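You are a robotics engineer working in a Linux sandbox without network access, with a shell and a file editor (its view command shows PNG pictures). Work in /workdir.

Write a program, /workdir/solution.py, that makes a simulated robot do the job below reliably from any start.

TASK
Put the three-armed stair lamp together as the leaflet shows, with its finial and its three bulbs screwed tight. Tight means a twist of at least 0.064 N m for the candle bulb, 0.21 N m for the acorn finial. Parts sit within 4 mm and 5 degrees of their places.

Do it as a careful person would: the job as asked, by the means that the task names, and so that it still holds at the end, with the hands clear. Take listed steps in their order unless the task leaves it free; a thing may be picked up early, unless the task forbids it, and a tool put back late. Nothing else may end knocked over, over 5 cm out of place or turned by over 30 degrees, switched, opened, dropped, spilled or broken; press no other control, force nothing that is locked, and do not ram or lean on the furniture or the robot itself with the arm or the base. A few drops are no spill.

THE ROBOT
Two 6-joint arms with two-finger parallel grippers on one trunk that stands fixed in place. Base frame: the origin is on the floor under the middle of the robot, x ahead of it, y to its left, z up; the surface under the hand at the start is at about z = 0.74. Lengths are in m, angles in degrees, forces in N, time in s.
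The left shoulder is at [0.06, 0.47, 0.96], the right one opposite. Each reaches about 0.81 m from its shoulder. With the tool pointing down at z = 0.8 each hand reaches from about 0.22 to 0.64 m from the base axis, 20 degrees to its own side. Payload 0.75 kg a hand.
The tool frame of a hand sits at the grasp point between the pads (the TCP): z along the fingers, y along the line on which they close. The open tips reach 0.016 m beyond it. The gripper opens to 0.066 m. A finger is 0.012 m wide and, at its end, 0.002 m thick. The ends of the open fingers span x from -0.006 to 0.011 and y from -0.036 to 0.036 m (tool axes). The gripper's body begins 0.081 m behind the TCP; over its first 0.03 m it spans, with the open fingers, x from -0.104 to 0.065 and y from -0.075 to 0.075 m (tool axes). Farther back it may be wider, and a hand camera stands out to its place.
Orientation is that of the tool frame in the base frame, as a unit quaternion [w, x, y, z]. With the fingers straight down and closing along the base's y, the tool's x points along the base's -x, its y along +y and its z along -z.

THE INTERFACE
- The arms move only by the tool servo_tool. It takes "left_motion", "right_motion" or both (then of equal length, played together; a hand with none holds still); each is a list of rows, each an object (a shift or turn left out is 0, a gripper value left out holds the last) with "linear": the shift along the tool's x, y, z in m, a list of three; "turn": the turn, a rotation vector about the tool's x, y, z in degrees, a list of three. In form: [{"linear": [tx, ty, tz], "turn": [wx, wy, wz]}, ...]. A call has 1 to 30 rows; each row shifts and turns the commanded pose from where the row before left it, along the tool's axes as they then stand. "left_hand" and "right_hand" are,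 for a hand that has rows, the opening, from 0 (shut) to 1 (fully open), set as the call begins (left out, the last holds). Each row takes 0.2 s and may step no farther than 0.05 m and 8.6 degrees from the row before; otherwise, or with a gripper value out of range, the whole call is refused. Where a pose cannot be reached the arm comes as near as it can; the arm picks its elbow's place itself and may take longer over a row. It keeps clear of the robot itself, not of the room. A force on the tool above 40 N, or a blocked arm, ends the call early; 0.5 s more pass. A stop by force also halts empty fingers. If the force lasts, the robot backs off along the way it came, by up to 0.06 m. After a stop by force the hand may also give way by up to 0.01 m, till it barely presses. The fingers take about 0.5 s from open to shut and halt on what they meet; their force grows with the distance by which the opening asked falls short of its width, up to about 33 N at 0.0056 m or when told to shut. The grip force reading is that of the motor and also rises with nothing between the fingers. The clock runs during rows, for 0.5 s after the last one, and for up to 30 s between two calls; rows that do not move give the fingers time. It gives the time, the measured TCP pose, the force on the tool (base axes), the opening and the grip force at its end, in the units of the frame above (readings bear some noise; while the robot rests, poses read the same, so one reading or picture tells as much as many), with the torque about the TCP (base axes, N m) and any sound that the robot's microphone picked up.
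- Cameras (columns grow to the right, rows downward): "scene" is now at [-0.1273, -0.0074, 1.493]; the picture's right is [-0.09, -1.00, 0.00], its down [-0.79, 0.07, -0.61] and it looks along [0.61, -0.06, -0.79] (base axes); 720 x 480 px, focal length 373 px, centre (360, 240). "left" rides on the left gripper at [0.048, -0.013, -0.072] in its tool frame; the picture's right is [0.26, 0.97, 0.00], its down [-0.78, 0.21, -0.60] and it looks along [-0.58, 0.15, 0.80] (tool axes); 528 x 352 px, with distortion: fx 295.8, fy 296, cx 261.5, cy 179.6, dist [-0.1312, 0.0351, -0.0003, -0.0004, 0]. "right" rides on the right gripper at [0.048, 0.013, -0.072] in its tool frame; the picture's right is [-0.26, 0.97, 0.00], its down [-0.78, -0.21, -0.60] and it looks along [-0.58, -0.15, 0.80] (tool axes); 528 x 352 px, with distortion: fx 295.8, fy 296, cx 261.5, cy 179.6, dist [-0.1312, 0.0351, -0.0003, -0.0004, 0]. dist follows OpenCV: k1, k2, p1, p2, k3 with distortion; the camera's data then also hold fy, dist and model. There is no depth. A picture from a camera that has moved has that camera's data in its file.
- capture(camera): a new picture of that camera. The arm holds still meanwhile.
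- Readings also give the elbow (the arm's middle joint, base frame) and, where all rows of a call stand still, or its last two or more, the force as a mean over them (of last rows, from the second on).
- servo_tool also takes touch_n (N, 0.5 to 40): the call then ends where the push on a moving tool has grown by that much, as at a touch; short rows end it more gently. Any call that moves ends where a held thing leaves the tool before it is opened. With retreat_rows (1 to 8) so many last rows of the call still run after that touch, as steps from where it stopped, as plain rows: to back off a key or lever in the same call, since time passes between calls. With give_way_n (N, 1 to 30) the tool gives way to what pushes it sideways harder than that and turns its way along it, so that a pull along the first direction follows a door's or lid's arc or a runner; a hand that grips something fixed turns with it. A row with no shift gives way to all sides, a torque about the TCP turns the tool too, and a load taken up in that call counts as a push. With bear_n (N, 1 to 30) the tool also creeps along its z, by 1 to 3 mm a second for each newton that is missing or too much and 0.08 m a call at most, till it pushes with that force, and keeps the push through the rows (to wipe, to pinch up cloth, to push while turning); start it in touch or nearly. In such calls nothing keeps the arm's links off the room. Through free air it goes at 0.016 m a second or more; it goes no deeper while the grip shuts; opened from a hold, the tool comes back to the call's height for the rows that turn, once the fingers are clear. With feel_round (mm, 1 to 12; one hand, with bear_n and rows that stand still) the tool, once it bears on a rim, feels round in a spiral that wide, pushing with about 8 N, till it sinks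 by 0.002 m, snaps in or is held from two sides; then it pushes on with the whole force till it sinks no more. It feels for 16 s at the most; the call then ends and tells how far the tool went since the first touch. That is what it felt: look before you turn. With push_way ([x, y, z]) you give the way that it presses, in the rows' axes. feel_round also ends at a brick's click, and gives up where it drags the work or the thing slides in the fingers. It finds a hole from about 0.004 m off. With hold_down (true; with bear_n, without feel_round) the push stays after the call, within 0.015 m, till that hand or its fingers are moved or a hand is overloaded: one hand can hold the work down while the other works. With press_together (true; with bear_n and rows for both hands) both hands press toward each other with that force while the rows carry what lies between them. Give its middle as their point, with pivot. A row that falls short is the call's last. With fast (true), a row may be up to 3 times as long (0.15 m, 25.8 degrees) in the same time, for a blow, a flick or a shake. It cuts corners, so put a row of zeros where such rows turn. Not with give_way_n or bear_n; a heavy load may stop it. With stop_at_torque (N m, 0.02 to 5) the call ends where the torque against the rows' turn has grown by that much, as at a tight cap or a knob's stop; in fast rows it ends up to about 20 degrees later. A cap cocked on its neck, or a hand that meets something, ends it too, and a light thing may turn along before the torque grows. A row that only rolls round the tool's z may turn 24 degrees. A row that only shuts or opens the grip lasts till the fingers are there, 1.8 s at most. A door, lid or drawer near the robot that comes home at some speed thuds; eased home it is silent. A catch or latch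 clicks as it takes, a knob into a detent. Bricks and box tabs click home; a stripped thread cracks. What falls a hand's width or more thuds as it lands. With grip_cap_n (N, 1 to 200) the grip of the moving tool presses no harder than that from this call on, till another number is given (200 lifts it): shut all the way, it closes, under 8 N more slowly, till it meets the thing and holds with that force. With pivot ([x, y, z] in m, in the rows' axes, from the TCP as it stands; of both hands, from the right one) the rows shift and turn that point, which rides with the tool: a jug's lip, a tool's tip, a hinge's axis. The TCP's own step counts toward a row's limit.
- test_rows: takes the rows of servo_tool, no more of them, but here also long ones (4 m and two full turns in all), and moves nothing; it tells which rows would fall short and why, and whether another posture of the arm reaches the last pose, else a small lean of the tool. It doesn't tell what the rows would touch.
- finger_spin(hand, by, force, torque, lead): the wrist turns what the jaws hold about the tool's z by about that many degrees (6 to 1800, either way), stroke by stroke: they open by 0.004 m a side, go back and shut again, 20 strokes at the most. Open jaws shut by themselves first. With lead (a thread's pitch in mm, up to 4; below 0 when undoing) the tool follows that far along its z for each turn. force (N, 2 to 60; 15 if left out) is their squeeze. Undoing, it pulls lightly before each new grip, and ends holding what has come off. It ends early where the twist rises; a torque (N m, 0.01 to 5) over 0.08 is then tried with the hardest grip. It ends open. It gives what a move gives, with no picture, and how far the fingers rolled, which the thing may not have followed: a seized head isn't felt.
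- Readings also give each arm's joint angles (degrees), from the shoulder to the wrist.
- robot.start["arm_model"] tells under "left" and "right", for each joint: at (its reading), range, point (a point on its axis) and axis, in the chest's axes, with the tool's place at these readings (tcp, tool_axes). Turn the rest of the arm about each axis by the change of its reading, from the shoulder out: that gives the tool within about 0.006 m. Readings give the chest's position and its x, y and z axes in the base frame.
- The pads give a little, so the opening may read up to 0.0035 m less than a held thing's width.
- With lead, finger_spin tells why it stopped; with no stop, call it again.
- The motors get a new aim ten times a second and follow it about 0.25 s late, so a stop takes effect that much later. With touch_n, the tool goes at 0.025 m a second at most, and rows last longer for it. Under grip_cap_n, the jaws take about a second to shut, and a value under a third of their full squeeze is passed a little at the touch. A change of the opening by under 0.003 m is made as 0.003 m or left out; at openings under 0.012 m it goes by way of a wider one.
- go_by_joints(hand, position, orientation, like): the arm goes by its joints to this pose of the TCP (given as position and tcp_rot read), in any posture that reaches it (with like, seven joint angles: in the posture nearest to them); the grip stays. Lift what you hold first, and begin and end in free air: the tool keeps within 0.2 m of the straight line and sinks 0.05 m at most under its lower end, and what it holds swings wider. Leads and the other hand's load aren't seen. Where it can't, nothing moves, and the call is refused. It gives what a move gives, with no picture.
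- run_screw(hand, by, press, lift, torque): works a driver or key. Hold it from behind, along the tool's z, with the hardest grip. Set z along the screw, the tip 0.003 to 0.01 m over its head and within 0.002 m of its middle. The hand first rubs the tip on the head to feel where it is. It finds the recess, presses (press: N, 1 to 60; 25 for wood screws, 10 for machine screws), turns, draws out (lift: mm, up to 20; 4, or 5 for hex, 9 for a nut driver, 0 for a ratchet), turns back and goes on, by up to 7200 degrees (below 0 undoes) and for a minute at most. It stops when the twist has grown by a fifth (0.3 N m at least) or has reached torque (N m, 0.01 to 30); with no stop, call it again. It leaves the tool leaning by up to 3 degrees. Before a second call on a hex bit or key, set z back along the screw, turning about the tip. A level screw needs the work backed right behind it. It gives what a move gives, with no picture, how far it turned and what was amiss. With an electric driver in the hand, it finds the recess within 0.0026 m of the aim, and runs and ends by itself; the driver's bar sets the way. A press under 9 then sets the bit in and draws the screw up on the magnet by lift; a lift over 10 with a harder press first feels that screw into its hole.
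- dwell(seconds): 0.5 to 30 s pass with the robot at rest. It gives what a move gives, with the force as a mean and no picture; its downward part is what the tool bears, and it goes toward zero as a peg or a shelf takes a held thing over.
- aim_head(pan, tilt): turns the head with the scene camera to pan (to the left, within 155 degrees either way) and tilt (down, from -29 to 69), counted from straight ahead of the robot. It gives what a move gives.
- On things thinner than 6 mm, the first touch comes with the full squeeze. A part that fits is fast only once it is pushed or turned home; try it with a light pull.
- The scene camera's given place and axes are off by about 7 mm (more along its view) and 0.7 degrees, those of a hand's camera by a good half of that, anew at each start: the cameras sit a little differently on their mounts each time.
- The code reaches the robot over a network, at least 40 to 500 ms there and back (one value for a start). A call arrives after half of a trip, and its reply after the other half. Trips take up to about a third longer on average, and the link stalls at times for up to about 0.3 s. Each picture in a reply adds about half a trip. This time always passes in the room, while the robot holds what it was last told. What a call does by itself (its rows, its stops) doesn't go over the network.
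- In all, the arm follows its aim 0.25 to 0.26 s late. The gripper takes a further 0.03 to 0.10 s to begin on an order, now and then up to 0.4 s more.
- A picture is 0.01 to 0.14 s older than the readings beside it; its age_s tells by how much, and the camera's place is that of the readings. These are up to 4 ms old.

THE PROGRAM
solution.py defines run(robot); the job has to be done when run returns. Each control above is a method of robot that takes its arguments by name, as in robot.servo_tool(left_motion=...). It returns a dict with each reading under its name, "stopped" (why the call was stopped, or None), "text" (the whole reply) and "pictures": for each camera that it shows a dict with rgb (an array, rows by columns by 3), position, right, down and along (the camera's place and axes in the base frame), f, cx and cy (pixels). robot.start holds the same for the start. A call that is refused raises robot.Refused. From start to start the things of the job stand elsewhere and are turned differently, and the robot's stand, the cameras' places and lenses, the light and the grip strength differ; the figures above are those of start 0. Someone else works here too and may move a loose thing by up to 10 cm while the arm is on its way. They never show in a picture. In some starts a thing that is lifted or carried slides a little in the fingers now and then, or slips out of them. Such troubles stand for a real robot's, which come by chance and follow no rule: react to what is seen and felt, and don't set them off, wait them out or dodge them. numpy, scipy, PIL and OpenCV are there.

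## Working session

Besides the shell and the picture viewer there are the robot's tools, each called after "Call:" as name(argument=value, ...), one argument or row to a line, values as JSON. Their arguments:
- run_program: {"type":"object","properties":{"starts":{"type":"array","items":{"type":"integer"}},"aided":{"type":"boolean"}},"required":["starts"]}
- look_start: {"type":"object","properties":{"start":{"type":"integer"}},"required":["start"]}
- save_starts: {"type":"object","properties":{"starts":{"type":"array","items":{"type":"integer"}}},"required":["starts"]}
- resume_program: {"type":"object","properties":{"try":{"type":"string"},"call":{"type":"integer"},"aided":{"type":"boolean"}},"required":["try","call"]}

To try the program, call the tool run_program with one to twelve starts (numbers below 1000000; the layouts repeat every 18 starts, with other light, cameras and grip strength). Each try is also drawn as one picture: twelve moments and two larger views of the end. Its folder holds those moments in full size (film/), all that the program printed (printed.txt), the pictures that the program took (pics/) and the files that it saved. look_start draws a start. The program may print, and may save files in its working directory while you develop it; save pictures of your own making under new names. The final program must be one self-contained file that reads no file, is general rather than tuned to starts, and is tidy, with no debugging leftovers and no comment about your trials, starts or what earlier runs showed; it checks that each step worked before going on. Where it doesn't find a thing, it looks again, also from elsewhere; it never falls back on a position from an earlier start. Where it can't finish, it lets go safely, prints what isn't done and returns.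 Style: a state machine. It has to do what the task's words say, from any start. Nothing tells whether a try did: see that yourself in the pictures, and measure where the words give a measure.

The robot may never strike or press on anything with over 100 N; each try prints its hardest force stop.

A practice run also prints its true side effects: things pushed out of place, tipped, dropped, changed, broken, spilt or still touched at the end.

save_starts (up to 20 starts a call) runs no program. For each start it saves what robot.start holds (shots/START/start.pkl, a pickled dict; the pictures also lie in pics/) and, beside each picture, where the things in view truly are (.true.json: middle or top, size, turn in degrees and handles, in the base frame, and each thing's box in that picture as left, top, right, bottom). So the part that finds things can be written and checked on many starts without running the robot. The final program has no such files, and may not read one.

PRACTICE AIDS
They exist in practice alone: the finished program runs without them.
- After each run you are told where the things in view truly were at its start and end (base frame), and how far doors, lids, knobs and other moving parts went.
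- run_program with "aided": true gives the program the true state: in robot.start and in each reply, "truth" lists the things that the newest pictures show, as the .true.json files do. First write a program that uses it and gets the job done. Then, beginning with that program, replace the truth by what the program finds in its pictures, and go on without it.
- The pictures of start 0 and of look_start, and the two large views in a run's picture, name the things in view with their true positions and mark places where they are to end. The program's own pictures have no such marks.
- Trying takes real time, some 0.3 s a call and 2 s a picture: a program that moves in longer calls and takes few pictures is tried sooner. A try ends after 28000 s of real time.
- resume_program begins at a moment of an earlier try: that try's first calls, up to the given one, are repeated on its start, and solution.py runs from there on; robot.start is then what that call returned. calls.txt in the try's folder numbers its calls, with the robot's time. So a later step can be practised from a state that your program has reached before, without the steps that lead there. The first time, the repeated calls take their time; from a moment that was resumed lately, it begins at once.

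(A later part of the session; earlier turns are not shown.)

```bash
cd /workdir && cat src/a_math.py src/b_arm.py src/c_solid.py src/d_parts.py
```

```text
import cv2
import numpy as np
from scipy import ndimage
from scipy.spatial.transform import Rotation

cv2.setNumThreads(1)

MM = 0.001
DEG = np.pi / 180
TABLE_Z = 0.74
UP = np.array([0.0, 0.0, 1.0])


class Trouble(Exception):
    """A step did not go as planned."""


# ---------------------------------------------------------------- poses

def unit(v):
    v = np.asarray(v, float)
    return v / np.maximum(np.linalg.norm(v, axis=-1, keepdims=True), 1e-12)


def norm(v):
    return float(np.linalg.norm(v))


def wrap(angle):
    return (angle + np.pi) % (2 * np.pi) - np.pi


def exp(turn):
    return Rotation.from_rotvec(turn).as_matrix()


def log(R):
    return Rotation.from_matrix(R).as_rotvec()


def pose(R=None, p=(0, 0, 0)):
    T = np.eye(4)
    if R is not None:
        T[:3, :3] = R
    T[:3, 3] = p
    return T


def shift(x=0.0, y=0.0, z=0.0):
    return pose(None, (x, y, z))


def spin(axis, angle):
    """Pose (or stack of poses) turned about the axis 0, 1 or 2."""
    c, s = np.cos(angle), np.sin(angle)
    T = np.zeros(np.shape(angle) + (4, 4)) + np.eye(4)
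    i, j = (axis + 1) % 3, (axis + 2) % 3
    T[..., i, i], T[..., i, j], T[..., j, i], T[..., j, j] = c, -s, s, c
    return T


def rx(angle):
    return spin(0, angle)


def ry(angle):
    return spin(1, angle)


def rz(angle):
    return spin(2, angle)


def inv(T):
    out = np.zeros_like(T)
    out[..., :3, :3] = np.swapaxes(T[..., :3, :3], -1, -2)
    out[..., :3, 3] = -np.einsum('...ij,...j->...i', out[..., :3, :3], T[..., :3, 3])
    out[..., 3, 3] = 1
    return out


def apply(T, points):
    points = np.asarray(points, float)
    if T.ndim == 2:
        return points @ T[:3, :3].T + T[:3, 3]
    return points @ np.swapaxes(T[..., :3, :3], -1, -2) + T[..., None, :3, 3]


def moved(T, by):
    return pose(T[:3, :3], T[:3, 3] + by)


def turned(T, turn, about):
    """T turned by a rotation vector about a point, both in the outer frame."""
    R = exp(turn)
    return pose(R, about - R @ about) @ T


def swing(a, b):
    """The shortest rotation vector that takes direction a to direction b."""
    axis = np.cross(unit(a), unit(b))
    angle = np.arctan2(norm(axis), unit(a) @ unit(b))
    if norm(axis) < 1e-9:
        axis = np.cross(a, (0.6, 0.8, 0.1))
    return unit(axis) * angle


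def along(direction, origin=(0, 0, 0)):
    """A pose whose z axis has this direction."""
    return pose(exp(swing(UP, direction)), origin)


def twist(x):
    """Pose of a small step: three turns, then three shifts."""
    return pose(exp(x[:3]), x[3:6])


def untwist(T):
    return np.r_[log(T[:3, :3]), T[:3, 3]]


def adjoint(T):
    """Takes a small step in the frame T to the same step in the outer frame."""
    A = np.zeros((6, 6))
    A[:3, :3] = A[3:, 3:] = T[:3, :3]
    A[3:, :3] = np.cross(T[:3, 3], T[:3, :3].T).T
    return A


def blend(A, B, part):
    turn = log(B[:3, :3] @ A[:3, :3].T)
    return pose(exp(turn * part) @ A[:3, :3], A[:3, 3] + part * (B[:3, 3] - A[:3, 3]))


def gap(A, B):
    """Distance and angle between two poses."""
    return norm(A[:3, 3] - B[:3, 3]), norm(log(A[:3, :3].T @ B[:3, :3]))


def lean(T):
    return float(np.arccos(np.clip(T[2, 2], -1, 1)))


def heading(v):
    return float(np.arctan2(v[1], v[0]))


def nearest_rotation(M):
    u, _, vt = np.linalg.svd(M)
    return u @ vt


def from_reading(position, quaternion):
    return pose(Rotation.from_quat(np.roll(quaternion, -1)).as_matrix(), position)


def from_picture(picture):
    return pose(nearest_rotation(np.array([picture[k] for k in ('right', 'down', 'along')]).T), picture['position'])


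# ---------------------------------------------------------------- the arms' kinematics

UPPER_ARM, ELBOW_OFFSET, FOREARM, WRIST_TO_TCP = 0.3, 0.05955, 0.3, 0.1998
JOINT_LOW = np.array([-168, -98, 22, -165, -99, -168]) * DEG
JOINT_HIGH = np.array([168, 66, 172, 165, 120, 168]) * DEG
FULL_OPENING = 0.066
TOOL_DOWN = ry(np.pi)


def shoulder(side):
    return np.array([0.06, 0.47 * side, 0.96])


def links(side, q):
    """The frames after each of the six joints, for one posture or a stack of them."""
    frame, frames = shift(*shoulder(side)), []
    for step in (rz(-side * q[..., 0]), ry(q[..., 1]), shift(ELBOW_OFFSET, 0, UPPER_ARM) @ ry(q[..., 2]),
                 shift(z=FOREARM) @ rz(-side * q[..., 3]), ry(q[..., 4]),
                 rz(-side * q[..., 5]) @ shift(z=WRIST_TO_TCP)):
        frame = frame @ step
        frames.append(frame)
    return frames


def joint_twists(side, q):
    """Columns: the tool's turn about the base's origin and its shift, per radian of each joint."""
    frames = links(side, q)
    axes = np.array([f[:3, 1] if j in (1, 2, 4) else -side * f[:3, 2] for j, f in enumerate(frames)])
    return np.hstack([axes, np.cross([f[:3, 3] for f in frames], axes)]).T


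def postures(side, T):
    """Both wrist solutions for each tool pose, as (..., 2, 6); NaN where the wrist is out of reach."""
    d = T[..., :3, 3] - WRIST_TO_TCP * T[..., :3, 2] - shoulder(side)
    span, upper = np.linalg.norm(d, axis=-1), np.hypot(UPPER_ARM, ELBOW_OFFSET)
    azimuth, slope = np.arctan2(d[..., 1], d[..., 0]), np.arccos(d[..., 2] / span)
    with np.errstate(invalid='ignore'):
        above = np.arccos((upper ** 2 + span ** 2 - FOREARM ** 2) / (2 * upper * span))
        below = np.arccos((FOREARM ** 2 + span ** 2 - upper ** 2) / (2 * FOREARM * span))
    lift = slope - above - np.arctan2(ELBOW_OFFSET, UPPER_ARM)
    M = inv(rz(azimuth) @ ry(slope + below)) @ T
    roll, twirl = np.arctan2(M[..., 1, 2], M[..., 0, 2]), np.arctan2(M[..., 2, 1], -M[..., 2, 0])
    bend = np.arccos(np.clip(M[..., 2, 2], -1, 1))
    return np.stack([np.stack([-side * azimuth, lift, slope + below - lift, wrap(flip - side * roll),
                               sign * bend, wrap(flip - side * twirl)], -1)
                     for flip, sign in ((0, 1), (np.pi, -1))], -2)


def within_limits(q):
    return np.all((q > JOINT_LOW) & (q < JOINT_HIGH), -1)


def tool_facing(yaw, pitch=0.0, roll=0.0):
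    """Tool orientation with its camera looking toward yaw and its fingers swung up that way by pitch."""
    return rz(yaw) @ ry(-np.asarray(pitch)) @ TOOL_DOWN @ rz(roll)


# ---------------------------------------------------------------- solids

GREEN, BRASS, WOOD, WHITE, BROWN, BLACK, STEEL = range(7)
EDGE_STEP = 1.2 * MM
CUBE = np.array([(x, y, z) for x in (-1, 1) for y in (-1, 1) for z in (-1, 1)])


def steps(length, spacing=EDGE_STEP, least=1):
    n = max(least, int(np.ceil(length / spacing - 0.01)))
    return (np.arange(n) + 0.5) / n


def edge_rows(point, tangent, face_a, face_b, convex, sharp):
    """Edge samples: point, tangent, the normals of the two faces, and two flags."""
    shape = np.broadcast_shapes(*(np.shape(v) for v in (point, tangent, face_a, face_b)))
    columns = [np.broadcast_to(v, shape).reshape(-1, 3) for v in (point, tangent, face_a, face_b)]
    return np.hstack(columns + [np.tile([convex, sharp], (len(columns[0]), 1))])


class Lathe:
    """A turned solid. The outline (radius, height in mm) runs out along the bottom and in along the top."""

    hollow = False

    def __init__(self, outline, material, T=np.eye(4), sides=48):
        self.outline = np.array(outline, float) * MM
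        self.material, self.T, self.sides = material, T, sides

    def edges(self):
        def ring(r, z, angle):
            r, z, angle = np.broadcast_arrays(r, z, angle)
            return np.stack([r * np.cos(angle), r * np.sin(angle), z], -1)

        corners = self.outline
        runs = np.roll(corners, -1, 0) - corners
        normals = unit(runs[:, ::-1] * [1, -1])
        seams = 2 * np.pi * np.arange(self.sides)[:, None] / self.sides
        half = np.pi / self.sides
        rows = []
        for (r, z), run, before, after in zip(corners, runs, np.roll(normals, 1, 0), normals):
            if r > 0:
                angle = 2 * np.pi * steps(2 * np.pi * r, least=16)
                rows.append(edge_rows(ring(r, z, angle), ring(1, 0, angle + np.pi / 2), ring(*before, angle),
                                      ring(*after, angle), before[0] * after[1] > before[1] * after[0],
                                      before @ after < 0.75))
            if after[0] > 0.05:
                t = steps(norm(run))
                rows.append(edge_rows(ring(r + t * run[0], z + t * run[1], seams), ring(*unit(run), seams),
                                      ring(*after, seams - half), ring(*after, seams + half), 1, 0))
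        return np.vstack(rows)

    def pieces(self):
        out = rz(np.arange(12) * np.pi / 6)[:, :3, 0]
        return [np.vstack([r0 * out + z0 * UP, r1 * out + z1 * UP])
                for (r0, z0), (r1, z1) in zip(self.outline, self.outline[1:]) if z1 > z0]

    def distance(self, points):
        points = apply(inv(self.T), points)
        r, z = np.hypot(points[:, 0], points[:, 1]), points[:, 2]
        best, inside = np.full(len(r), 1.0), np.zeros(len(r), bool)
        for (r0, z0), (r1, z1) in zip(self.outline, np.roll(self.outline, -1, 0)):
            if r0 == 0 and r1 == 0:
                continue
            dr, dz = r1 - r0, z1 - z0
            t = np.clip(((r - r0) * dr + (z - z0) * dz) / (dr * dr + dz * dz), 0, 1)
            best = np.minimum(best, (r - r0 - t * dr) ** 2 + (z - z0 - t * dz) ** 2)
            if dz:
                inside ^= ((z0 > z) != (z1 > z)) & (r < r0 + (z - z0) * dr / dz)
        return np.sqrt(best) * np.where(inside, -1, 1)


class Block:
    """A box between the given limits in mm; as a hollow, it is cut out of the other solids."""

    def __init__(self, x, y, z, material, T=np.eye(4), hollow=False):
        limits = np.array([x, y, z], float) * MM
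        self.half = (limits[:, 1] - limits[:, 0]) / 2
        self.material, self.T, self.hollow = material, T @ shift(*limits.mean(1)), hollow

    def edges(self):
        axes, rows = np.eye(3), []
        for k in range(3):
            run = (2 * steps(2 * self.half[k]) - 1)[:, None] * self.half[k] * axes[k]
            for a in (axes[k - 1], -axes[k - 1]):
                for b in (axes[k - 2], -axes[k - 2]):
                    points = run + (a + b) * self.half
                    if self.hollow:
                        rows.append(edge_rows(points, axes[k], a, -b, 1, 1))
                        rows.append(edge_rows(points, axes[k], b, -a, 1, 1))
                    else:
                        rows.append(edge_rows(points, axes[k], a, b, 1, 1))
        return np.vstack(rows)

    def pieces(self):
        return [CUBE * self.half]

    def distance(self, points):
        q = np.abs(apply(inv(self.T), points)) - self.half


class Wedge:
    """A solid between two level rectangles, each given as (x0, x1, y0, y1, z) in mm."""

    hollow = False

    def __init__(self, low, high, material, T=np.eye(4)):
        self.material, self.T = material, T
        self.corners = np.array([[(x0, y0, z), (x1, y0, z), (x1, y1, z), (x0, y1, z)]
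                                 for x0, x1, y0, y1, z in (low, high)], float) * MM
        bottom, top = self.corners
        self.sides = unit(np.cross(np.roll(bottom, -1, 0) - bottom, top - bottom))

    def edges(self):
        bottom, top = self.corners
        rows = []
        for k in range(4):
            for a, b, face in ((bottom[k], top[k], self.sides[k - 1]), (bottom[k], bottom[k - 3], -UP),
                               (top[k], top[k - 3], UP)):
                rows.append(edge_rows(a + steps(norm(b - a), 0.6 * MM)[:, None] * (b - a), unit(b - a),
                                      self.sides[k], face, 1, 1))
        return np.vstack(rows)

    def pieces(self):
        return [self.corners.reshape(8, 3)]

    def distance(self, points):
        points = apply(inv(self.T), points)
        bottom, top = self.corners
        planes = np.c_[points @ self.sides.T - np.sum(self.sides * bottom, 1),
                       bottom[0, 2] - points[:, 2], points[:, 2] - top[0, 2]]
        return planes.max(1)


class Bore:
    """A round blind hole, cut from above out of the other solids; sizes in mm."""

    hollow = True

    def __init__(self, radius, floor, mouth, material, T):
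        self.radius, self.floor, self.mouth = radius * MM, floor * MM, mouth * MM
        self.material, self.T = material, T

    def edges(self):
        out = rz(2 * np.pi * steps(2 * np.pi * self.radius))[:, :3, 0]
        return edge_rows(out * self.radius + self.mouth * UP, np.cross(UP, out), UP, -out, 1, 1)

    def distance(self, points):
        points = apply(inv(self.T), points)
        return np.maximum(np.hypot(points[:, 0], points[:, 1]) - self.radius, self.floor - points[:, 2])


def tube(path, radius, material):
    """Round-ended pieces along a path of (x, z) points in mm."""
    pieces = []
    for (x0, z0), (x1, z1) in zip(path, path[1:]):
        length = np.hypot(x1 - x0, z1 - z0)
        cap = [(radius * np.sin(a), radius * np.cos(a)) for a in np.arange(4) * np.pi / 6]
        outline = [(r, -h) for r, h in cap] + [(r, length + h) for r, h in cap[::-1]]
        pieces.append(Lathe(outline, material, along((x1 - x0, 0, z1 - z0), (x0 * MM, 0, z0 * MM)), 32))
    return pieces


class Shape:
    """A part made of solids, with its edges, a distance field and sample points on its skin."""

    def __init__(self, solids, grid=1.0 * MM):
        self.solids = solids
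        rows = self.raw_edges()
        rows = rows[self.real_edges(rows)]
        self.point, self.tangent, self.face_a, self.face_b = (rows[:, i:i + 3] for i in (0, 3, 6, 9))
        self.convex, self.sharp, self.material = rows[:, 12] > 0, rows[:, 13] > 0, rows[:, 14].astype(int)
        low, high = self.point.min(0), self.point.max(0)
        self.centre = (low + high) / 2
        self.radius = float(np.linalg.norm(self.point - self.centre, axis=1).max())
        spaced = np.unique(np.rint(self.point / (4 * grid)), axis=0, return_index=True)[1]
        spaced = np.random.default_rng(0).permutation(spaced)
        self.skin, self.skin_material = self.point[spaced], self.material[spaced]
        self.pieces = [(apply(solid.T, piece), solid.material)
                       for solid in solids if not solid.hollow for piece in solid.pieces()]
        self.grid, self.origin = grid, low - 4 * MM
        size = np.ceil((high + 4 * MM - self.origin) / grid).astype(int) + 1
        layer = np.indices(size[1:]).reshape(2, -1).T
        self.field = np.array([self.exact_distance(self.origin + grid * np.c_[np.full(len(layer), i), layer])
                               for i in range(size[0])], np.float32).reshape(size)

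    def raw_edges(self):
        rows = []
        for solid in self.solids:
            e = solid.edges()
            vectors = (e[:, 3:12].reshape(-1, 3) @ solid.T[:3, :3].T).reshape(-1, 9)
            rows.append(np.c_[apply(solid.T, e[:, :3]), vectors, e[:, 12:], np.full(len(e), solid.material)])
        return np.vstack(rows)

    def real_edges(self, rows):
        """Those samples that lie on the skin, with air outside both their faces."""
        point, a, b = rows[:, :3], rows[:, 6:9], rows[:, 9:12]
        inward = np.where(rows[:, 12:13] > 0, -0.3 * MM, 0.3 * MM)
        keep = self.exact_distance(point - 0.3 * MM * unit(a + b)) < 0
        for first, second in ((a, b), (b, a)):
            beside = inward * unit(second - first * np.sum(first * second, 1, keepdims=True)) * rows[:, 13:14]
            keep &= self.exact_distance(point + 0.3 * MM * first + beside) > 0.1 * MM
        return keep

    def exact_distance(self, points):
        best = np.full(len(points), 1.0)
        for solid in self.solids:
            d = solid.distance(points)
            best = np.maximum(best, -d) if solid.hollow else np.minimum(best, d)
        return best

    def distance(self, points):
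        """Distance from the skin (below 0 inside); outside the field it is estimated from its border."""
        cells = (points.reshape(-1, 3) - self.origin) / self.grid
        clipped = np.clip(cells, 0, np.array(self.field.shape) - 1)
        inner = ndimage.map_coordinates(self.field, clipped.T, order=1, prefilter=False)
        outer = np.linalg.norm(cells - clipped, axis=1) * self.grid
        far = np.sqrt(np.maximum(inner - 4 * MM, 0) ** 2 + (outer + 4 * MM) ** 2)
        return np.where(outer > 0, np.maximum(far, inner), inner).reshape(points.shape[:-1])

    def blocks(self, points, eye, start=1.5 * MM):
        """Whether the part stands between each point and the eye (all in the part's frame)."""
        way = unit(eye - points)
        middle = np.sum((self.centre - points) * way, 1)
        chord = self.radius ** 2 - np.sum((self.centre - points) ** 2, 1) + middle ** 2
        chord = np.sqrt(np.maximum(chord, 0))
        t = np.maximum(middle - chord, start)
        end = np.minimum(middle + chord, np.linalg.norm(eye - points, axis=1))
        hit = np.zeros(len(points), bool)
        live = np.flatnonzero(t < end)
        while len(live):
            d = self.distance(points[live] + t[live, None] * way[live])
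            hit[live[d < -0.15 * MM]] = True
            t[live] += np.maximum(d, 1.5 * MM)
            live = live[(t[live] < end[live]) & ~hit[live]]
        return hit


# ---------------------------------------------------------------- the parts (sizes in mm)

HUB_TOP, ROD_TOP, ARM_SPAN, SOCKET_TOP = 87.3, 188.0, 108.85, 117.2
SLOTS = [rz(k * 2 * np.pi / 3) for k in range(3)]
BULB_HOLES = [shift(x * MM) for x in (-57.7, 0, 57.7)]
ARM_POCKETS = [shift(x * MM, -49.8 * MM) for x in (-80, 0, 80)]
YAWS = 24


def foot_solids():
    solids = [Lathe([(0, 0), (70, 0), (70, 7.1), (56, 15.4), (21.9, 25.6), (14.8, 38.4), (14.3, 47.8), (12.4, 54.2),
                     (29.1, 54.9), (37.9, 61.1), (37.9, HUB_TOP), (0, HUB_TOP)], BRASS, sides=64)]
    for T in SLOTS:
        for top, beyond in ((HUB_TOP, 37.9), (HUB_TOP + 30, 58)):
            solids += [Block((12.7, 28.7), (-8, 8), (64, top), BRASS, T, hollow=True),
                       Block((26.7, beyond), (-4.8, 4.8), (75.4, top), BRASS, T, hollow=True)]
    return solids + [Lathe([(0, 85), (3.8, 85), (3.8, 186.5), (2.8, ROD_TOP), (0, ROD_TOP)], STEEL)]


def arm_solids():
    """The origin is the middle of the socket's top; the square block lies toward -x."""
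    bend = [(-82.3, -35.4), (-60.5, -35.4), (-42, -58.6), (-16.3, -59.8), (-1.1, -51.7), (0, -39.5)]
    return [Block((-96, -80.3), (-7.8, 7.8), (-50.7, -29.9), BRASS), *tube(bend, 4.1, BRASS),
            Lathe([(0, -39.5), (5, -39.5), (10.6, -31.5), (26.8, -30), (26.8, -21.3), (25, -21.3), (25, -29),
                   (0, -29)], BRASS),
            Lathe([(0, -30), (10.6, -30), (10.6, 0), (6.3, 0), (6.3, -15), (0, -15)], WHITE)]


def cover_solids():
    return [Lathe([(4.3, 0), (39, 0), (39, 4.5), (30, 7.1), (12.4, 15), (12.7, 24.3), (10.9, 28), (4.3, 28)], BRASS,
                  sides=64)]


def column_solids():
    return [Lathe([(4.3, 0), (13.9, 0), (13.9, 3.4), (9.5, 10.4), (12.6, 34), (8.5, 50.6), (13, 55.7), (13.8, 60),
                   (4.3, 60)], BROWN)]


def finial_solids():
    return [Lathe([(0, 14), (4.3, 14), (4.3, 0), (9.7, 0), (9.7, 3.8), (6.6, 5.8), (13.3, 10.1), (14.4, 17.5),
                   (12.9, 26.1), (8, 33.7), (0, 38)], BRASS)]


def bulb_solids():
    return [Lathe([(0, 0), (3.5, 0), (5.4, 1.6), (5.4, 14.6), (0, 14.6)], STEEL),
            Lathe([(0, 13.6), (7.9, 13.6), (12.3, 23.3), (13.5, 35.7), (12.9, 43.7), (8.8, 60.4), (2, 71.6), (0, 74)],
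                  WHITE)]


def shade_solids():
    outside = [(22.8, 0), (23.3, 10), (27.5, 22.4), (29, 34.2), (28.6, 53.2), (27.2, 64.9), (29.5, 80)]
    return [Lathe(outside + [(r - 2.7, z) for r, z in outside[::-1]], WHITE)]


def bulb_holder_solids():
    return [Block((-100, 100), (-22, 22), (0, 20), WOOD)] + [Bore(6.4, 5, 20, WOOD, T) for T in BULB_HOLES]


def arm_holder_solids():
    solids = [Block((-118, 118), (-69, 69), (0, 6.7), WOOD)]
    for T in ARM_POCKETS:
        solids += [Block((-15.1, 15.1), (-15.1, 15.1), (5.7, 34.1), WOOD, T),
                   Block((-9, 9), (-9, 9), (12, 34.1), WOOD, T, hollow=True),
                   Block((-9, 9), (-9, 9), (12, 43), WOOD, T, hollow=True),
                   Block((-6.1, 6.1), (52.9, 65.1), (5.7, 11.4), WOOD, T)]
    return solids


def leaflet_solids():
    """The origin is the middle of the lower front edge; the sheet leans toward +x."""
    return [Wedge((0, 193, -210, 210, 0), (149, 193, -210, 210, 262), WHITE)]


def finger_solids():
    half = FULL_OPENING / MM / 2
    return [Wedge((-21.1, 19.8, half + 4.9, half + 24.6, -40), (-1.7, 8.2, half - 0.26, half + 1.32, 16), BLACK),
            Wedge((-21.1, 19.8, -half - 24.6, -half - 4.9, -40), (-1.7, 8.2, -half - 1.32, -half + 0.26, 16), BLACK)]


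def resting(shape, up):
    """The pose on the table in which this direction of the shape points up, its middle over the origin."""
    T = pose(exp(swing(up, UP))) @ shift(*-shape.centre)
    return shift(z=-apply(T, shape.point)[:, 2].min()) @ T


class Kind:
    """A sort of thing: its shape, the ways in which it rests, and the grasps that suit it.

    Each hold gives a height on the thing's axis, how far beyond the TCP that point lies, the width there (all mm),
    and the least and greatest tilt of the hand from the axis (degrees).
    """

    def __init__(self, name, solids, count, grid=1.0, ups=(UP,), holds=(), squeeze=200, is_round=True,
                 torque=0.0, lead=0.0):
        self.name, self.count, self.is_round, self.squeeze = name, count, is_round, squeeze
        self.torque, self.lead = torque, lead
        self.shape = Shape(solids, grid * MM)
        self.material = np.bincount(self.shape.material).argmax()
        self.rests = [resting(self.shape, up) for up in ups]
        coloured = np.flatnonzero(self.shape.skin_material != STEEL)[:120]
        self.probes, self.probe_material = self.shape.skin[coloured], self.shape.skin_material[coloured]
        if name == 'leaflet':
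            self.probes = np.array([(0.568 * z, y, z) for z in np.linspace(0.005, 0.25, 10)
                                    for y in np.linspace(-0.2, 0.2, 12)])
        self.roughness = (5 if name == 'leaflet' else 0.15) * MM
        self.yaw_step = np.clip(10 * MM / self.shape.radius, 4 * DEG, 20 * DEG)
        rows = np.array([(height * MM, depth * MM, width * MM, pitch * DEG, yaw * DEG)
                         for height, depth, width, least, most in holds
                         for pitch in np.arange(-135, 136, 7.5) if least <= abs(pitch) <= most
                         for yaw in np.arange(YAWS) * 360 / YAWS]).reshape(-1, 5)
        self.height, self.depth, self.width, self.pitch, self.yaw = rows.T
        self.grasps = tool_facing(self.yaw, self.pitch)
        self.grasps[:, :3, 3] = np.outer(self.height, UP) - self.depth[:, None] * self.grasps[:, :3, 2]

    def yaws(self, rest):
        """The turns about the upright in which a rest looks different."""
        if self.is_round and lean(rest) < 1 * DEG:
            return [0.0]
        least, most = {'leaflet': (-32, 33), 'foot': (0, 120), 'bulb holder': (0, 180)}.get(self.name, (0, 360))
        return np.arange(least * DEG, most * DEG, self.yaw_step)

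    def rest_error(self, degrees, millimetres):
        """Turns and shifts by which a thing may differ from a rest, given those in the table's plane."""
        tilt, height = {'arm': (8, 6), 'bulb': (2, 1), 'finial': (8, 1), 'leaflet': (1, 1)}.get(self.name, (0.15, 0.2))
        return np.r_[np.array([tilt, tilt, degrees]) * DEG, np.array([millimetres, millimetres, height]) * MM]

    def stable_rests(self):
        """The rests in which a thing of this kind can be left on the table."""
        return {'arm': self.rests[1:3], 'shade': self.rests[:1], 'column': self.rests[:1]}.get(self.name, self.rests)


def catalogue():
    side, nearly_side = (-1, 0, 0), (-1, 0, 0.07)
    fallen = [(x, sign * y, z) for x, y, z in ((0.04, 0.82, 0.57), (0.2, 0.98, 0), (0.21, 0.77, -0.6))
              for sign in (1, -1)]
    kinds = [
        Kind('leaflet', leaflet_solids(), 1, grid=6, is_round=False),
        Kind('arm holder', arm_holder_solids(), 1, grid=2, is_round=False),
        Kind('bulb holder', bulb_holder_solids(), 1, grid=2, is_round=False),
        Kind('foot', foot_solids(), 1, grid=1.5, holds=[(104, 8, 7.6, 30, 60)], is_round=False),
        Kind('shade', shade_solids(), 3, ups=(UP, nearly_side), holds=[(66, 4, 58, 0, 45), (45, 4, 58, 30, 60)],
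             squeeze=16),
        Kind('arm', arm_solids(), 3, ups=(UP, *fallen), holds=[(-10, 7, 21.2, 0, 75)], is_round=False),
        Kind('cover', cover_solids(), 1, holds=[(23, 9.5, 25, 0, 45)]),
        Kind('bulb', bulb_solids(), 3, ups=(nearly_side,), holds=[(36, 9, 27, 0, 135)], squeeze=16,
             torque=0.085, lead=2.8),
        Kind('column', column_solids(), 1, ups=(UP, side), holds=[(48, 2, 27, 0, 30), (34, 9, 25, 30, 135)]),
        Kind('finial', finial_solids(), 1, ups=(side, UP), holds=[(18, 9, 28.6, 0, 135)], torque=0.27, lead=1.25)]
    return {kind.name: kind for kind in kinds}
```

```bash
cd /workdir && cat src/e_view.py src/f_belief.py
```

```text
# ---------------------------------------------------------------- pictures

# Colours against that of the table: material, share, then mean and spread of log(r/g), log(b/g) and log(g).
PALETTE = [(GREEN, 3.0, (0, 0, -0.1), (0.04, 0.06, 0.4)),
           (BRASS, 1.0, (0.42, -0.85, -0.3), (0.15, 0.35, 0.6)),
           (BRASS, 0.1, (0.15, -0.3, 0.4), (0.08, 0.2, 0.15)),
           (WOOD, 0.5, (0.42, -0.35, -0.2), (0.08, 0.12, 0.4)),
           (WHITE, 1.0, (0.12, 0.1, 0.25), (0.05, 0.08, 0.3)),
           (BROWN, 0.3, (0.75, -0.3, -1.7), (0.2, 0.3, 0.4)),
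           (BLACK, 1.0, (0.1, 0.15, -1.3), (0.07, 0.1, 0.45))]


def table_colour(rgb):
    """Median colour of the green table top, or None where too little of it shows."""
    v = cv2.blur(rgb, (5, 5))[::4, ::4].reshape(-1, 3) + 1.0
    a, b = np.log(v[:, 0] / v[:, 1]), np.log(v[:, 2] / v[:, 1])
    green = (v[:, 1] > 60) & (v[:, 1] < 235) & (a < 0.01) & (a > -0.4) & (b < 0.05) & (b > -0.4) & (a + b < -0.14)
    return np.median(v[green], 0) if green.mean() > 0.02 else None


def material_shares(colour):
    """For each pixel and material, how well the colour speaks for it, from 0 to 1."""
    r, g, b = cv2.split(colour + np.float32(0.03))
    features = np.log(r / g), np.log(b / g), np.log(g)
    share = np.zeros(g.shape + (7,), np.float32)
    for material, weight, mean, spread in PALETTE:
        miss = sum(((f - m) / s) ** 2 for f, m, s in zip(features, mean, spread))
        share[..., material] += weight / float(np.prod(spread)) * np.exp(-0.5 * miss)
    share /= share.sum(2, keepdims=True) + 1e-3
    share[..., STEEL] = 1 - share[..., GREEN] - 0.5 * share[..., BRASS]
    share[..., [BRASS, WOOD]] += 0.4 * share[..., [WOOD, BRASS]]
    return share


class View:
    """One picture with its camera: lens, pose T in the base frame, and what each pixel is made of."""

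    def __init__(self, picture, T, table):
        self.rgb = np.ascontiguousarray(picture['rgb'])
        self.height, self.width = self.rgb.shape[:2]
        self.focal = np.array([picture['f'], picture.get('fy', picture['f'])])
        self.middle = np.array([picture['cx'], picture['cy']]) - 0.5
        self.dist = np.array(picture.get('dist', np.zeros(5)), float)
        self.T = T
        colour = cv2.GaussianBlur(self.rgb.astype(np.float32), (0, 0), 0.7) / np.float32(table)
        r, g, b = cv2.split(colour)
        self.signal = cv2.merge([(r + g + b) / 3, 2.0 * (r - g), 1.2 * (g - b)])
        self.share = material_shares(colour)
        self.robot_depth = np.full((self.height, self.width), 9, np.float32)

    def project(self, points):
        """Pixels of points given in the camera's frame."""
        xy = points[..., :2] / np.maximum(points[..., 2:], 0.005)
        k1, k2, p1, p2, _ = self.dist
        x, y = xy[..., 0], xy[..., 1]
        r2 = np.minimum(x * x + y * y, 2.5)
        bend = 1 + r2 * (k1 + k2 * r2)
        return self.middle + self.focal * np.stack([x * bend + 2 * p1 * x * y + p2 * (r2 + 2 * x * x),
                                                    y * bend + 2 * p2 * x * y + p1 * (r2 + 2 * y * y)], -1)

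    def pixels(self, points):
        return self.project(apply(inv(self.T), points))

    def rays(self, pixels):
        """Directions in the base frame through these pixels."""
        seen = (np.asarray(pixels, float) - self.middle) / self.focal
        xy = seen
        for _ in range(6):
            r2 = np.sum(xy * xy, -1, keepdims=True)
            xy = seen / (1 + r2 * (self.dist[0] + self.dist[1] * r2))
        return unit(np.concatenate([xy, np.ones_like(xy[..., :1])], -1) @ self.T[:3, :3].T)

    def on_level(self, pixels, z):
        """Where the rays through these pixels meet the level plane at height z."""
        rays = self.rays(pixels)
        return self.T[:3, 3] + rays * ((z - self.T[2, 3]) / np.minimum(rays[..., 2:], -1e-3))

    def covered_by(self, points, grow):
        """The pixels of a convex piece given by its corners in the base frame, and its least depth."""
        points = apply(inv(self.T), points)
        points = points[points[:, 2] > 0.004]
        covered = np.zeros((self.height, self.width), np.uint8)
        if len(points) >= 3:
            outline = cv2.convexHull(np.clip(np.rint(self.project(points)), -9999, 9999).astype(np.int32))
            cv2.fillConvexPoly(covered, outline, 1)
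            cv2.polylines(covered, [outline], True, 1, 1 + 2 * grow)
        return covered > 0, np.float32(points[:, 2].min(initial=9))

    def hide_behind(self, points, grow):
        """Notes a convex piece of the robot."""
        covered, depth = self.covered_by(points, grow)
        np.minimum(self.robot_depth, depth, out=self.robot_depth, where=covered)

    def cells(self, pixels):
        return (np.clip(np.rint(pixels[..., 1]), 0, self.height - 1).astype(int),
                np.clip(np.rint(pixels[..., 0]), 0, self.width - 1).astype(int))

    def clear(self, pixels, depth=8.0, margin=2):
        """Whether points at these pixels and depths lie in the picture and not behind the robot."""
        inside = np.all((pixels >= margin) & (pixels < (self.width - margin, self.height - margin)), -1)
        return inside & (self.robot_depth[self.cells(pixels)] > depth)

    def share_at(self, pixels, material):
        return self.share[(*self.cells(pixels), material)]


# ---------------------------------------------------------------- fitting shapes to pictures

class Contour:
    """The edges of a shape that a view should show, and where the picture has them."""

    def __init__(self, view, shape, T, others=(), spacing=3.0):
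        self.view, self.shape = view, shape
        local = inv(view.T) @ T
        eye = inv(local)[:3, 3]
        a = np.sum(shape.face_a * (eye - shape.point), 1)
        b = np.sum(shape.face_b * (eye - shape.point), 1)
        rim = (a * b < 0) & shape.convex
        index = np.flatnonzero(rim | (shape.sharp & (a > 0) & (b > 0)))
        points = apply(local, shape.point[index])
        pixels = view.project(points)
        keep = view.clear(pixels, points[:, 2], 3) & (points[:, 2] > 0.02)
        index, pixels = index[keep], pixels[keep]
        outward = unit(shape.face_a[index] + shape.face_b[index])
        lifted = shape.point[index] + 0.3 * MM * outward
        keep = ~shape.blocks(lifted, eye)
        for other, place in others:
            into = inv(place) @ T
            keep[keep] = ~other.blocks(apply(into, lifted[keep]), apply(into, eye), 2.5 * MM)
        cells = (pixels[keep] // spacing).astype(int) @ [1, 1000]
        chosen = np.flatnonzero(keep)[np.unique(cells, return_index=True)[1]]
        self.index = index[chosen]
        self.point, self.rim, self.material = shape.point[self.index], rim[self.index], shape.material[self.index]
        self.depth = apply(local, self.point)[:, 2]
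        pixels = pixels[chosen]
        run = unit(view.project(apply(local, self.point + 0.1 * MM * shape.tangent[self.index])) - pixels)
        out = view.project(apply(local, self.point + 0.1 * MM * outward[chosen])) - pixels
        self.normal = run[:, ::-1] * [1, -1]
        self.normal *= np.where(np.sum(self.normal * out, 1) < 0, -1, 1)[:, None]
        self.found = pixels
        self.weight = np.zeros(len(pixels))

    def __len__(self):
        return len(self.point)

    def search(self, T, reach):
        """Looks across each edge, up to reach pixels either way, for the likeliest change of colour."""
        view = self.view
        pixels = view.pixels(apply(T, self.point))
        offsets = np.arange(-int(np.ceil(reach)) - 2, int(np.ceil(reach)) + 3)
        line = pixels[:, None] + offsets[:, None] * self.normal[:, None]
        signal = cv2.remap(view.signal, line.astype(np.float32), None, cv2.INTER_LINEAR, None, cv2.BORDER_REPLICATE)
        change = np.linalg.norm(signal[:, 2:] - signal[:, :-2], axis=2)
        before, here, after = change[:, :-2], change[:, 1:-1], change[:, 2:]
        peak = (here >= before) & (here > after)
        at = offsets[2:-2] + 0.5 * (after - before) / np.maximum(2 * here - before - after, 1e-6) * peak
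        contrast = here / (0.25 + signal[:, 2:-2, 0])
        own = view.share_at(line, self.material[:, None])
        inner, outer = np.maximum(own[:, :-4], own[:, 1:-3]), own[:, 4:]
        likely = np.where(self.rim[:, None], (0.15 + 0.85 * inner) * (1 - 0.5 * outer),
                          0.1 + 0.5 * np.minimum(inner, outer))
        quality = peak * likely * contrast ** 2 / (contrast ** 2 + 0.1 ** 2)
        quality *= view.clear(line[:, 2:-2], self.depth[:, None])
        best = np.argmax(quality * np.exp(-0.5 * (at / (0.7 * reach)) ** 2), 1)
        rows = np.arange(len(self))
        self.found = pixels + (at[rows, best] * peak[rows, best])[:, None] * self.normal
        self.weight = quality[rows, best]

    def misses(self, T):
        return np.sum((self.view.pixels(apply(T, self.point)) - self.found) * self.normal, 1)

    def flow(self, T):
        """How each edge's pixel moves as the shape takes a small step in its own frame: (n, 2, 6)."""
        here = self.view.pixels(apply(T, self.point))
        by_shift = np.stack([self.view.pixels(apply(T, self.point + 1e-5 * e)) - here for e in np.eye(3)], 2) / 1e-5
        return np.concatenate([np.cross(self.point[:, None], by_shift), by_shift], 2)

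    def slopes(self, T):
        return np.einsum('ni,nik->nk', self.normal, self.flow(T))

    def doubt(self, T, spread):
        """How many pixels the edges may be off, for a pose of this covariance."""
        slopes = self.slopes(T)
        return float(np.sqrt(np.percentile(np.sum(slopes @ spread * slopes, 1), 85)))

    def support(self, T):
        """Share of the expected edges that the picture bears out, from 0 to 1."""
        self.search(T, 2.5)
        met = np.minimum(self.weight / np.where(self.rim, 0.4, 0.3), 1) * np.exp(-0.5 * (self.misses(T) / 1.2) ** 2)
        worth = np.where(self.rim, 1.0, 0.4)
        return float(met @ worth / worth.sum())

    def outline_score(self, T, steps_tried, width):
        """For each small step of the pose: how much more of the shape's colour lies inside its rim than outside."""
        rim = np.flatnonzero(self.rim & (self.material != STEEL))
        rim = rim[::1 + len(rim) // 120]
        pixels = self.view.pixels(apply(T, self.point[rim])) + np.einsum('nik,sk->sni', self.flow(T)[rim], steps_tried)
        inside, outside = (self.view.share_at(pixels + way * self.normal[rim], self.material[rim])
                           for way in (-width, width))
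        return np.sum((inside * (1 - 0.7 * outside)) * self.view.clear(pixels, self.depth[rim]), 1) / max(len(rim), 1)


class Fit:
    """The pose near a guess at which a shape's edges best meet those of a picture.

    The guess has the covariance spread, in the shape's frame. The picture alone says: rows @ step = values.
    """

    LEAST_EDGES = 12

    def __init__(self, view, shape, guess, spread, others, is_round=False, begin=None):
        self.view, self.shape, self.guess, self.is_round = view, shape, guess, is_round
        self.step = np.zeros(6) if begin is None else begin
        self.support, self.edges, self.surprise = 0.0, 0, 0.0
        firmness = np.linalg.inv(spread + 1e-12 * np.eye(6))
        reach = None
        for _ in range(3):
            self.contour = Contour(view, shape, self.T, others)
            if len(self.contour) < self.LEAST_EDGES:
                return
            reach = reach or np.clip(2.5 * self.contour.doubt(self.T, spread), 3, 8)
            before = view.pixels(apply(self.T, self.contour.point))
            for _ in range(3):
                self.contour.search(self.T, reach)
                for _ in range(2):
                    H, g = self.normal_equations(max(0.7, reach / 4))
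                    self.step = self.step - np.linalg.solve(H + firmness, g + firmness @ self.step)
                reach = max(2.5, 0.7 * reach)
            if np.abs(view.pixels(apply(self.T, self.contour.point)) - before).max() < 1.5:
                break
        self.support, self.edges = self.contour.support(self.T), len(self.contour)
        self.surprise = float(self.step @ firmness @ self.step)
        H, g = self.normal_equations(0.7)
        strength, axes = np.linalg.eigh(H)
        useful = strength > 1.0
        self.rows = np.sqrt(strength[useful])[:, None] * axes.T[useful]
        self.values = self.rows @ self.step - axes.T[useful] @ g / np.sqrt(strength[useful])

    @property
    def T(self):
        return self.guess @ twist(self.step)

    def normal_equations(self, scale):
        misses, slopes = self.contour.misses(self.T), self.contour.slopes(self.T)
        if self.is_round:
            slopes[:, 2] = 0
        weight = self.contour.weight / (1 + (misses / scale) ** 2) / scale ** 2
        return slopes.T @ (slopes * weight[:, None]), slopes.T @ (weight * misses)

    def noise(self, roughness):
        """Covariance of the values: pixel noise, and the part of the error that no number of edges takes away."""
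        seen = apply(self.T, self.contour.point)
        middle = seen.mean(0)
        size = np.sqrt(2 * np.mean(np.sum((seen - middle) ** 2, 1)))
        distance = norm(middle - self.view.T[:3, 3])
        blur = roughness + 0.25 * distance / self.view.focal[0]
        frame = along(middle - self.view.T[:3, 3], middle)
        spread = self.rows @ adjoint(inv(self.T) @ frame) * (blur * np.array([1.5 / size, 1.5 / size, 0.7 / size,
                                                                              1, 1, distance / size]))
        return np.eye(len(self.rows)) + spread @ spread.T


def best_fit(view, shape, guess, spread, others, is_round, rng):
    """A Fit that, where the guess is vague, first tries many poses by colour."""
    contour = Contour(view, shape, guess, others)
    if len(contour) < Fit.LEAST_EDGES:
        return None
    doubt = contour.doubt(guess, spread)
    beginnings = [np.zeros(6)]
    if doubt > 2.5:
        root = np.linalg.cholesky(spread + 1e-12 * np.eye(6))
        flow = contour.flow(guess)[::1 + len(contour) // 20]
        draws = 1.2 * rng.standard_normal((int(min(4000, 100 * doubt)), 6))
        score = contour.outline_score(guess, draws @ root.T, np.clip(doubt / 3, 2, 4)) - 0.004 * np.sum(draws ** 2, 1)
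        for _ in range(3):
            best = draws[np.argmax(score)]
            score[np.linalg.norm(flow @ root @ (draws - best).T, axis=1).mean(0) < 5] = -1
            for size in (min(0.5, 4 / doubt), min(0.3, 2 / doubt)):
                near = np.vstack([best, best + size * rng.standard_normal((200, 6))])
                best = near[np.argmax(contour.outline_score(guess, near @ root.T, 2) - 0.004 * np.sum(near ** 2, 1))]
            beginnings.append(root @ best)
    fits = [Fit(view, shape, guess, spread, others, is_round, begin) for begin in beginnings]
    return max(fits, key=lambda fit: fit.support * min(1, fit.edges / len(contour) + 0.2) - 0.004 * fit.surprise)


# ---------------------------------------------------------------- what is believed, and how firmly

class Belief:
    """A Kalman filter over the errors of arms, cameras and things. Each owner has six entries in it."""

    SIZE = 6 * 32

    def __init__(self):
        self.owners = []
        self.P = np.zeros((self.SIZE, self.SIZE))

    def enrol(self, owner):
        self.owners.append(owner)
        return slice(6 * len(self.owners) - 6, 6 * len(self.owners))

    def surprise(self, H, values, noise):
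        return float(values @ np.linalg.solve(H @ self.P @ H.T + noise, values))

    def update(self, H, values, noise):
        HP = H @ self.P
        gain = np.linalg.solve(HP @ H.T + noise, HP).T
        self.P -= gain @ HP
        self.P = (self.P + self.P.T) / 2
        for owner, step in zip(self.owners, (gain @ values).reshape(-1, 6)):
            owner.correct(step)

    def fade(self, slot, kept):
        self.P[slot] *= kept
        self.P[:, slot] *= kept


class Angles:
    """Errors of an arm's six joints."""

    def __init__(self, belief, degrees):
        self.belief, self.slot = belief, belief.enrol(self)
        self.value, self.variance = np.zeros(6), np.diag((np.array(degrees) * DEG) ** 2)
        belief.P[self.slot, self.slot] = self.variance

    def correct(self, step):
        self.value = self.value + step

    def fade(self, kept):
        self.value = self.value * kept
        self.belief.fade(self.slot, kept)
        self.belief.P[self.slot, self.slot] += (1 - kept ** 2) * self.variance


class Body:
    """Something with an uncertain pose on a parent: a hand, another body, or None for the room."""

    def __init__(self, belief, local, parent=None):
        self.belief, self.slot = belief, belief.enrol(self)
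        self.local, self.parent = local, parent

    @property
    def T(self):
        return self.local if self.parent is None else self.parent.T @ self.local

    def jacobian(self):
        """Its small step in the base frame, per entry of the belief."""
        J = np.zeros((6, Belief.SIZE)) if self.parent is None else self.parent.jacobian()
        J[:, self.slot] += adjoint(self.T)
        return J

    def against(self, other):
        """Its small step in its own frame as seen from another, per entry of the belief."""
        return adjoint(inv(self.T)) @ (self.jacobian() - (0 if other is None else other.jacobian()))

    def correct(self, step):
        self.local = self.local @ twist(step)

    def covariance(self, degrees, millimetres, frame):
        """The covariance, in its own frame, of turns and shifts of these sizes along a frame's axes."""
        root = adjoint(inv(self.T) @ frame) * np.r_[np.ones(3) * degrees * DEG, np.ones(3) * millimetres * MM]
        return root @ root.T

    def loosen(self, degrees, millimetres, frame):
        self.belief.P[self.slot, self.slot] += self.covariance(degrees, millimetres, frame)

    def put(self, local, parent=None):
        """Sets the pose anew, as certain and unrelated to all else."""
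        self.local, self.parent = local, parent
        self.belief.fade(self.slot, 0)

    def pass_to(self, parent):
        """Changes the parent; the pose and what is known about it stay."""
        J, P, T = self.against(parent), self.belief.P, self.T
        P[self.slot] = J @ P
        P[:, self.slot] = P @ J.T
        self.local, self.parent = T if parent is None else inv(parent.T) @ T, parent

    def pull(self, goal, degrees, millimetres, frame, other=None):
        """Takes in that it lies at the goal pose, this closely along a frame's axes, as seen from another."""
        error = np.r_[np.ones(3) * degrees * DEG, np.ones(3) * millimetres * MM]
        H = adjoint(inv(frame) @ self.T) @ self.against(other)
        self.belief.update(H, untwist(inv(frame) @ goal @ inv(self.T) @ frame), np.diag(error ** 2))


class Thing(Body):
    """A part of the lamp, a holder or the leaflet."""

    def __init__(self, belief, kind):
        super().__init__(belief, np.eye(4))
        self.kind, self.shape = kind, kind.shape
        self.known = self.checked = self.tight = False
        self.misses = 0
        self.seat = self.grip = None

    @property
    def place(self):
        return Place(self.local, self.parent, self.seat.depth if self.seat else 0.0)

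    def plays(self):
        """Covariances of ever larger moves that it may have made unnoticed."""
        if self.grip is not None:
            frame = pose(self.parent.T[:3, :3], apply(self.T, self.grip))
            return [self.covariance(size * np.array([0.4, 1, 0.4]), size * np.array([0.4, 0.1, 0.4]), frame)
                    for size in (2, 6, 15)]
        return [self.covariance(degrees, millimetres, self.level_frame)
                for degrees, millimetres in ((1, 1), (np.array([3, 3, 6]), 4))]

    @property
    def middle(self):
        return apply(self.T, self.shape.centre)

    @property
    def level_frame(self):
        return shift(*self.middle)
```

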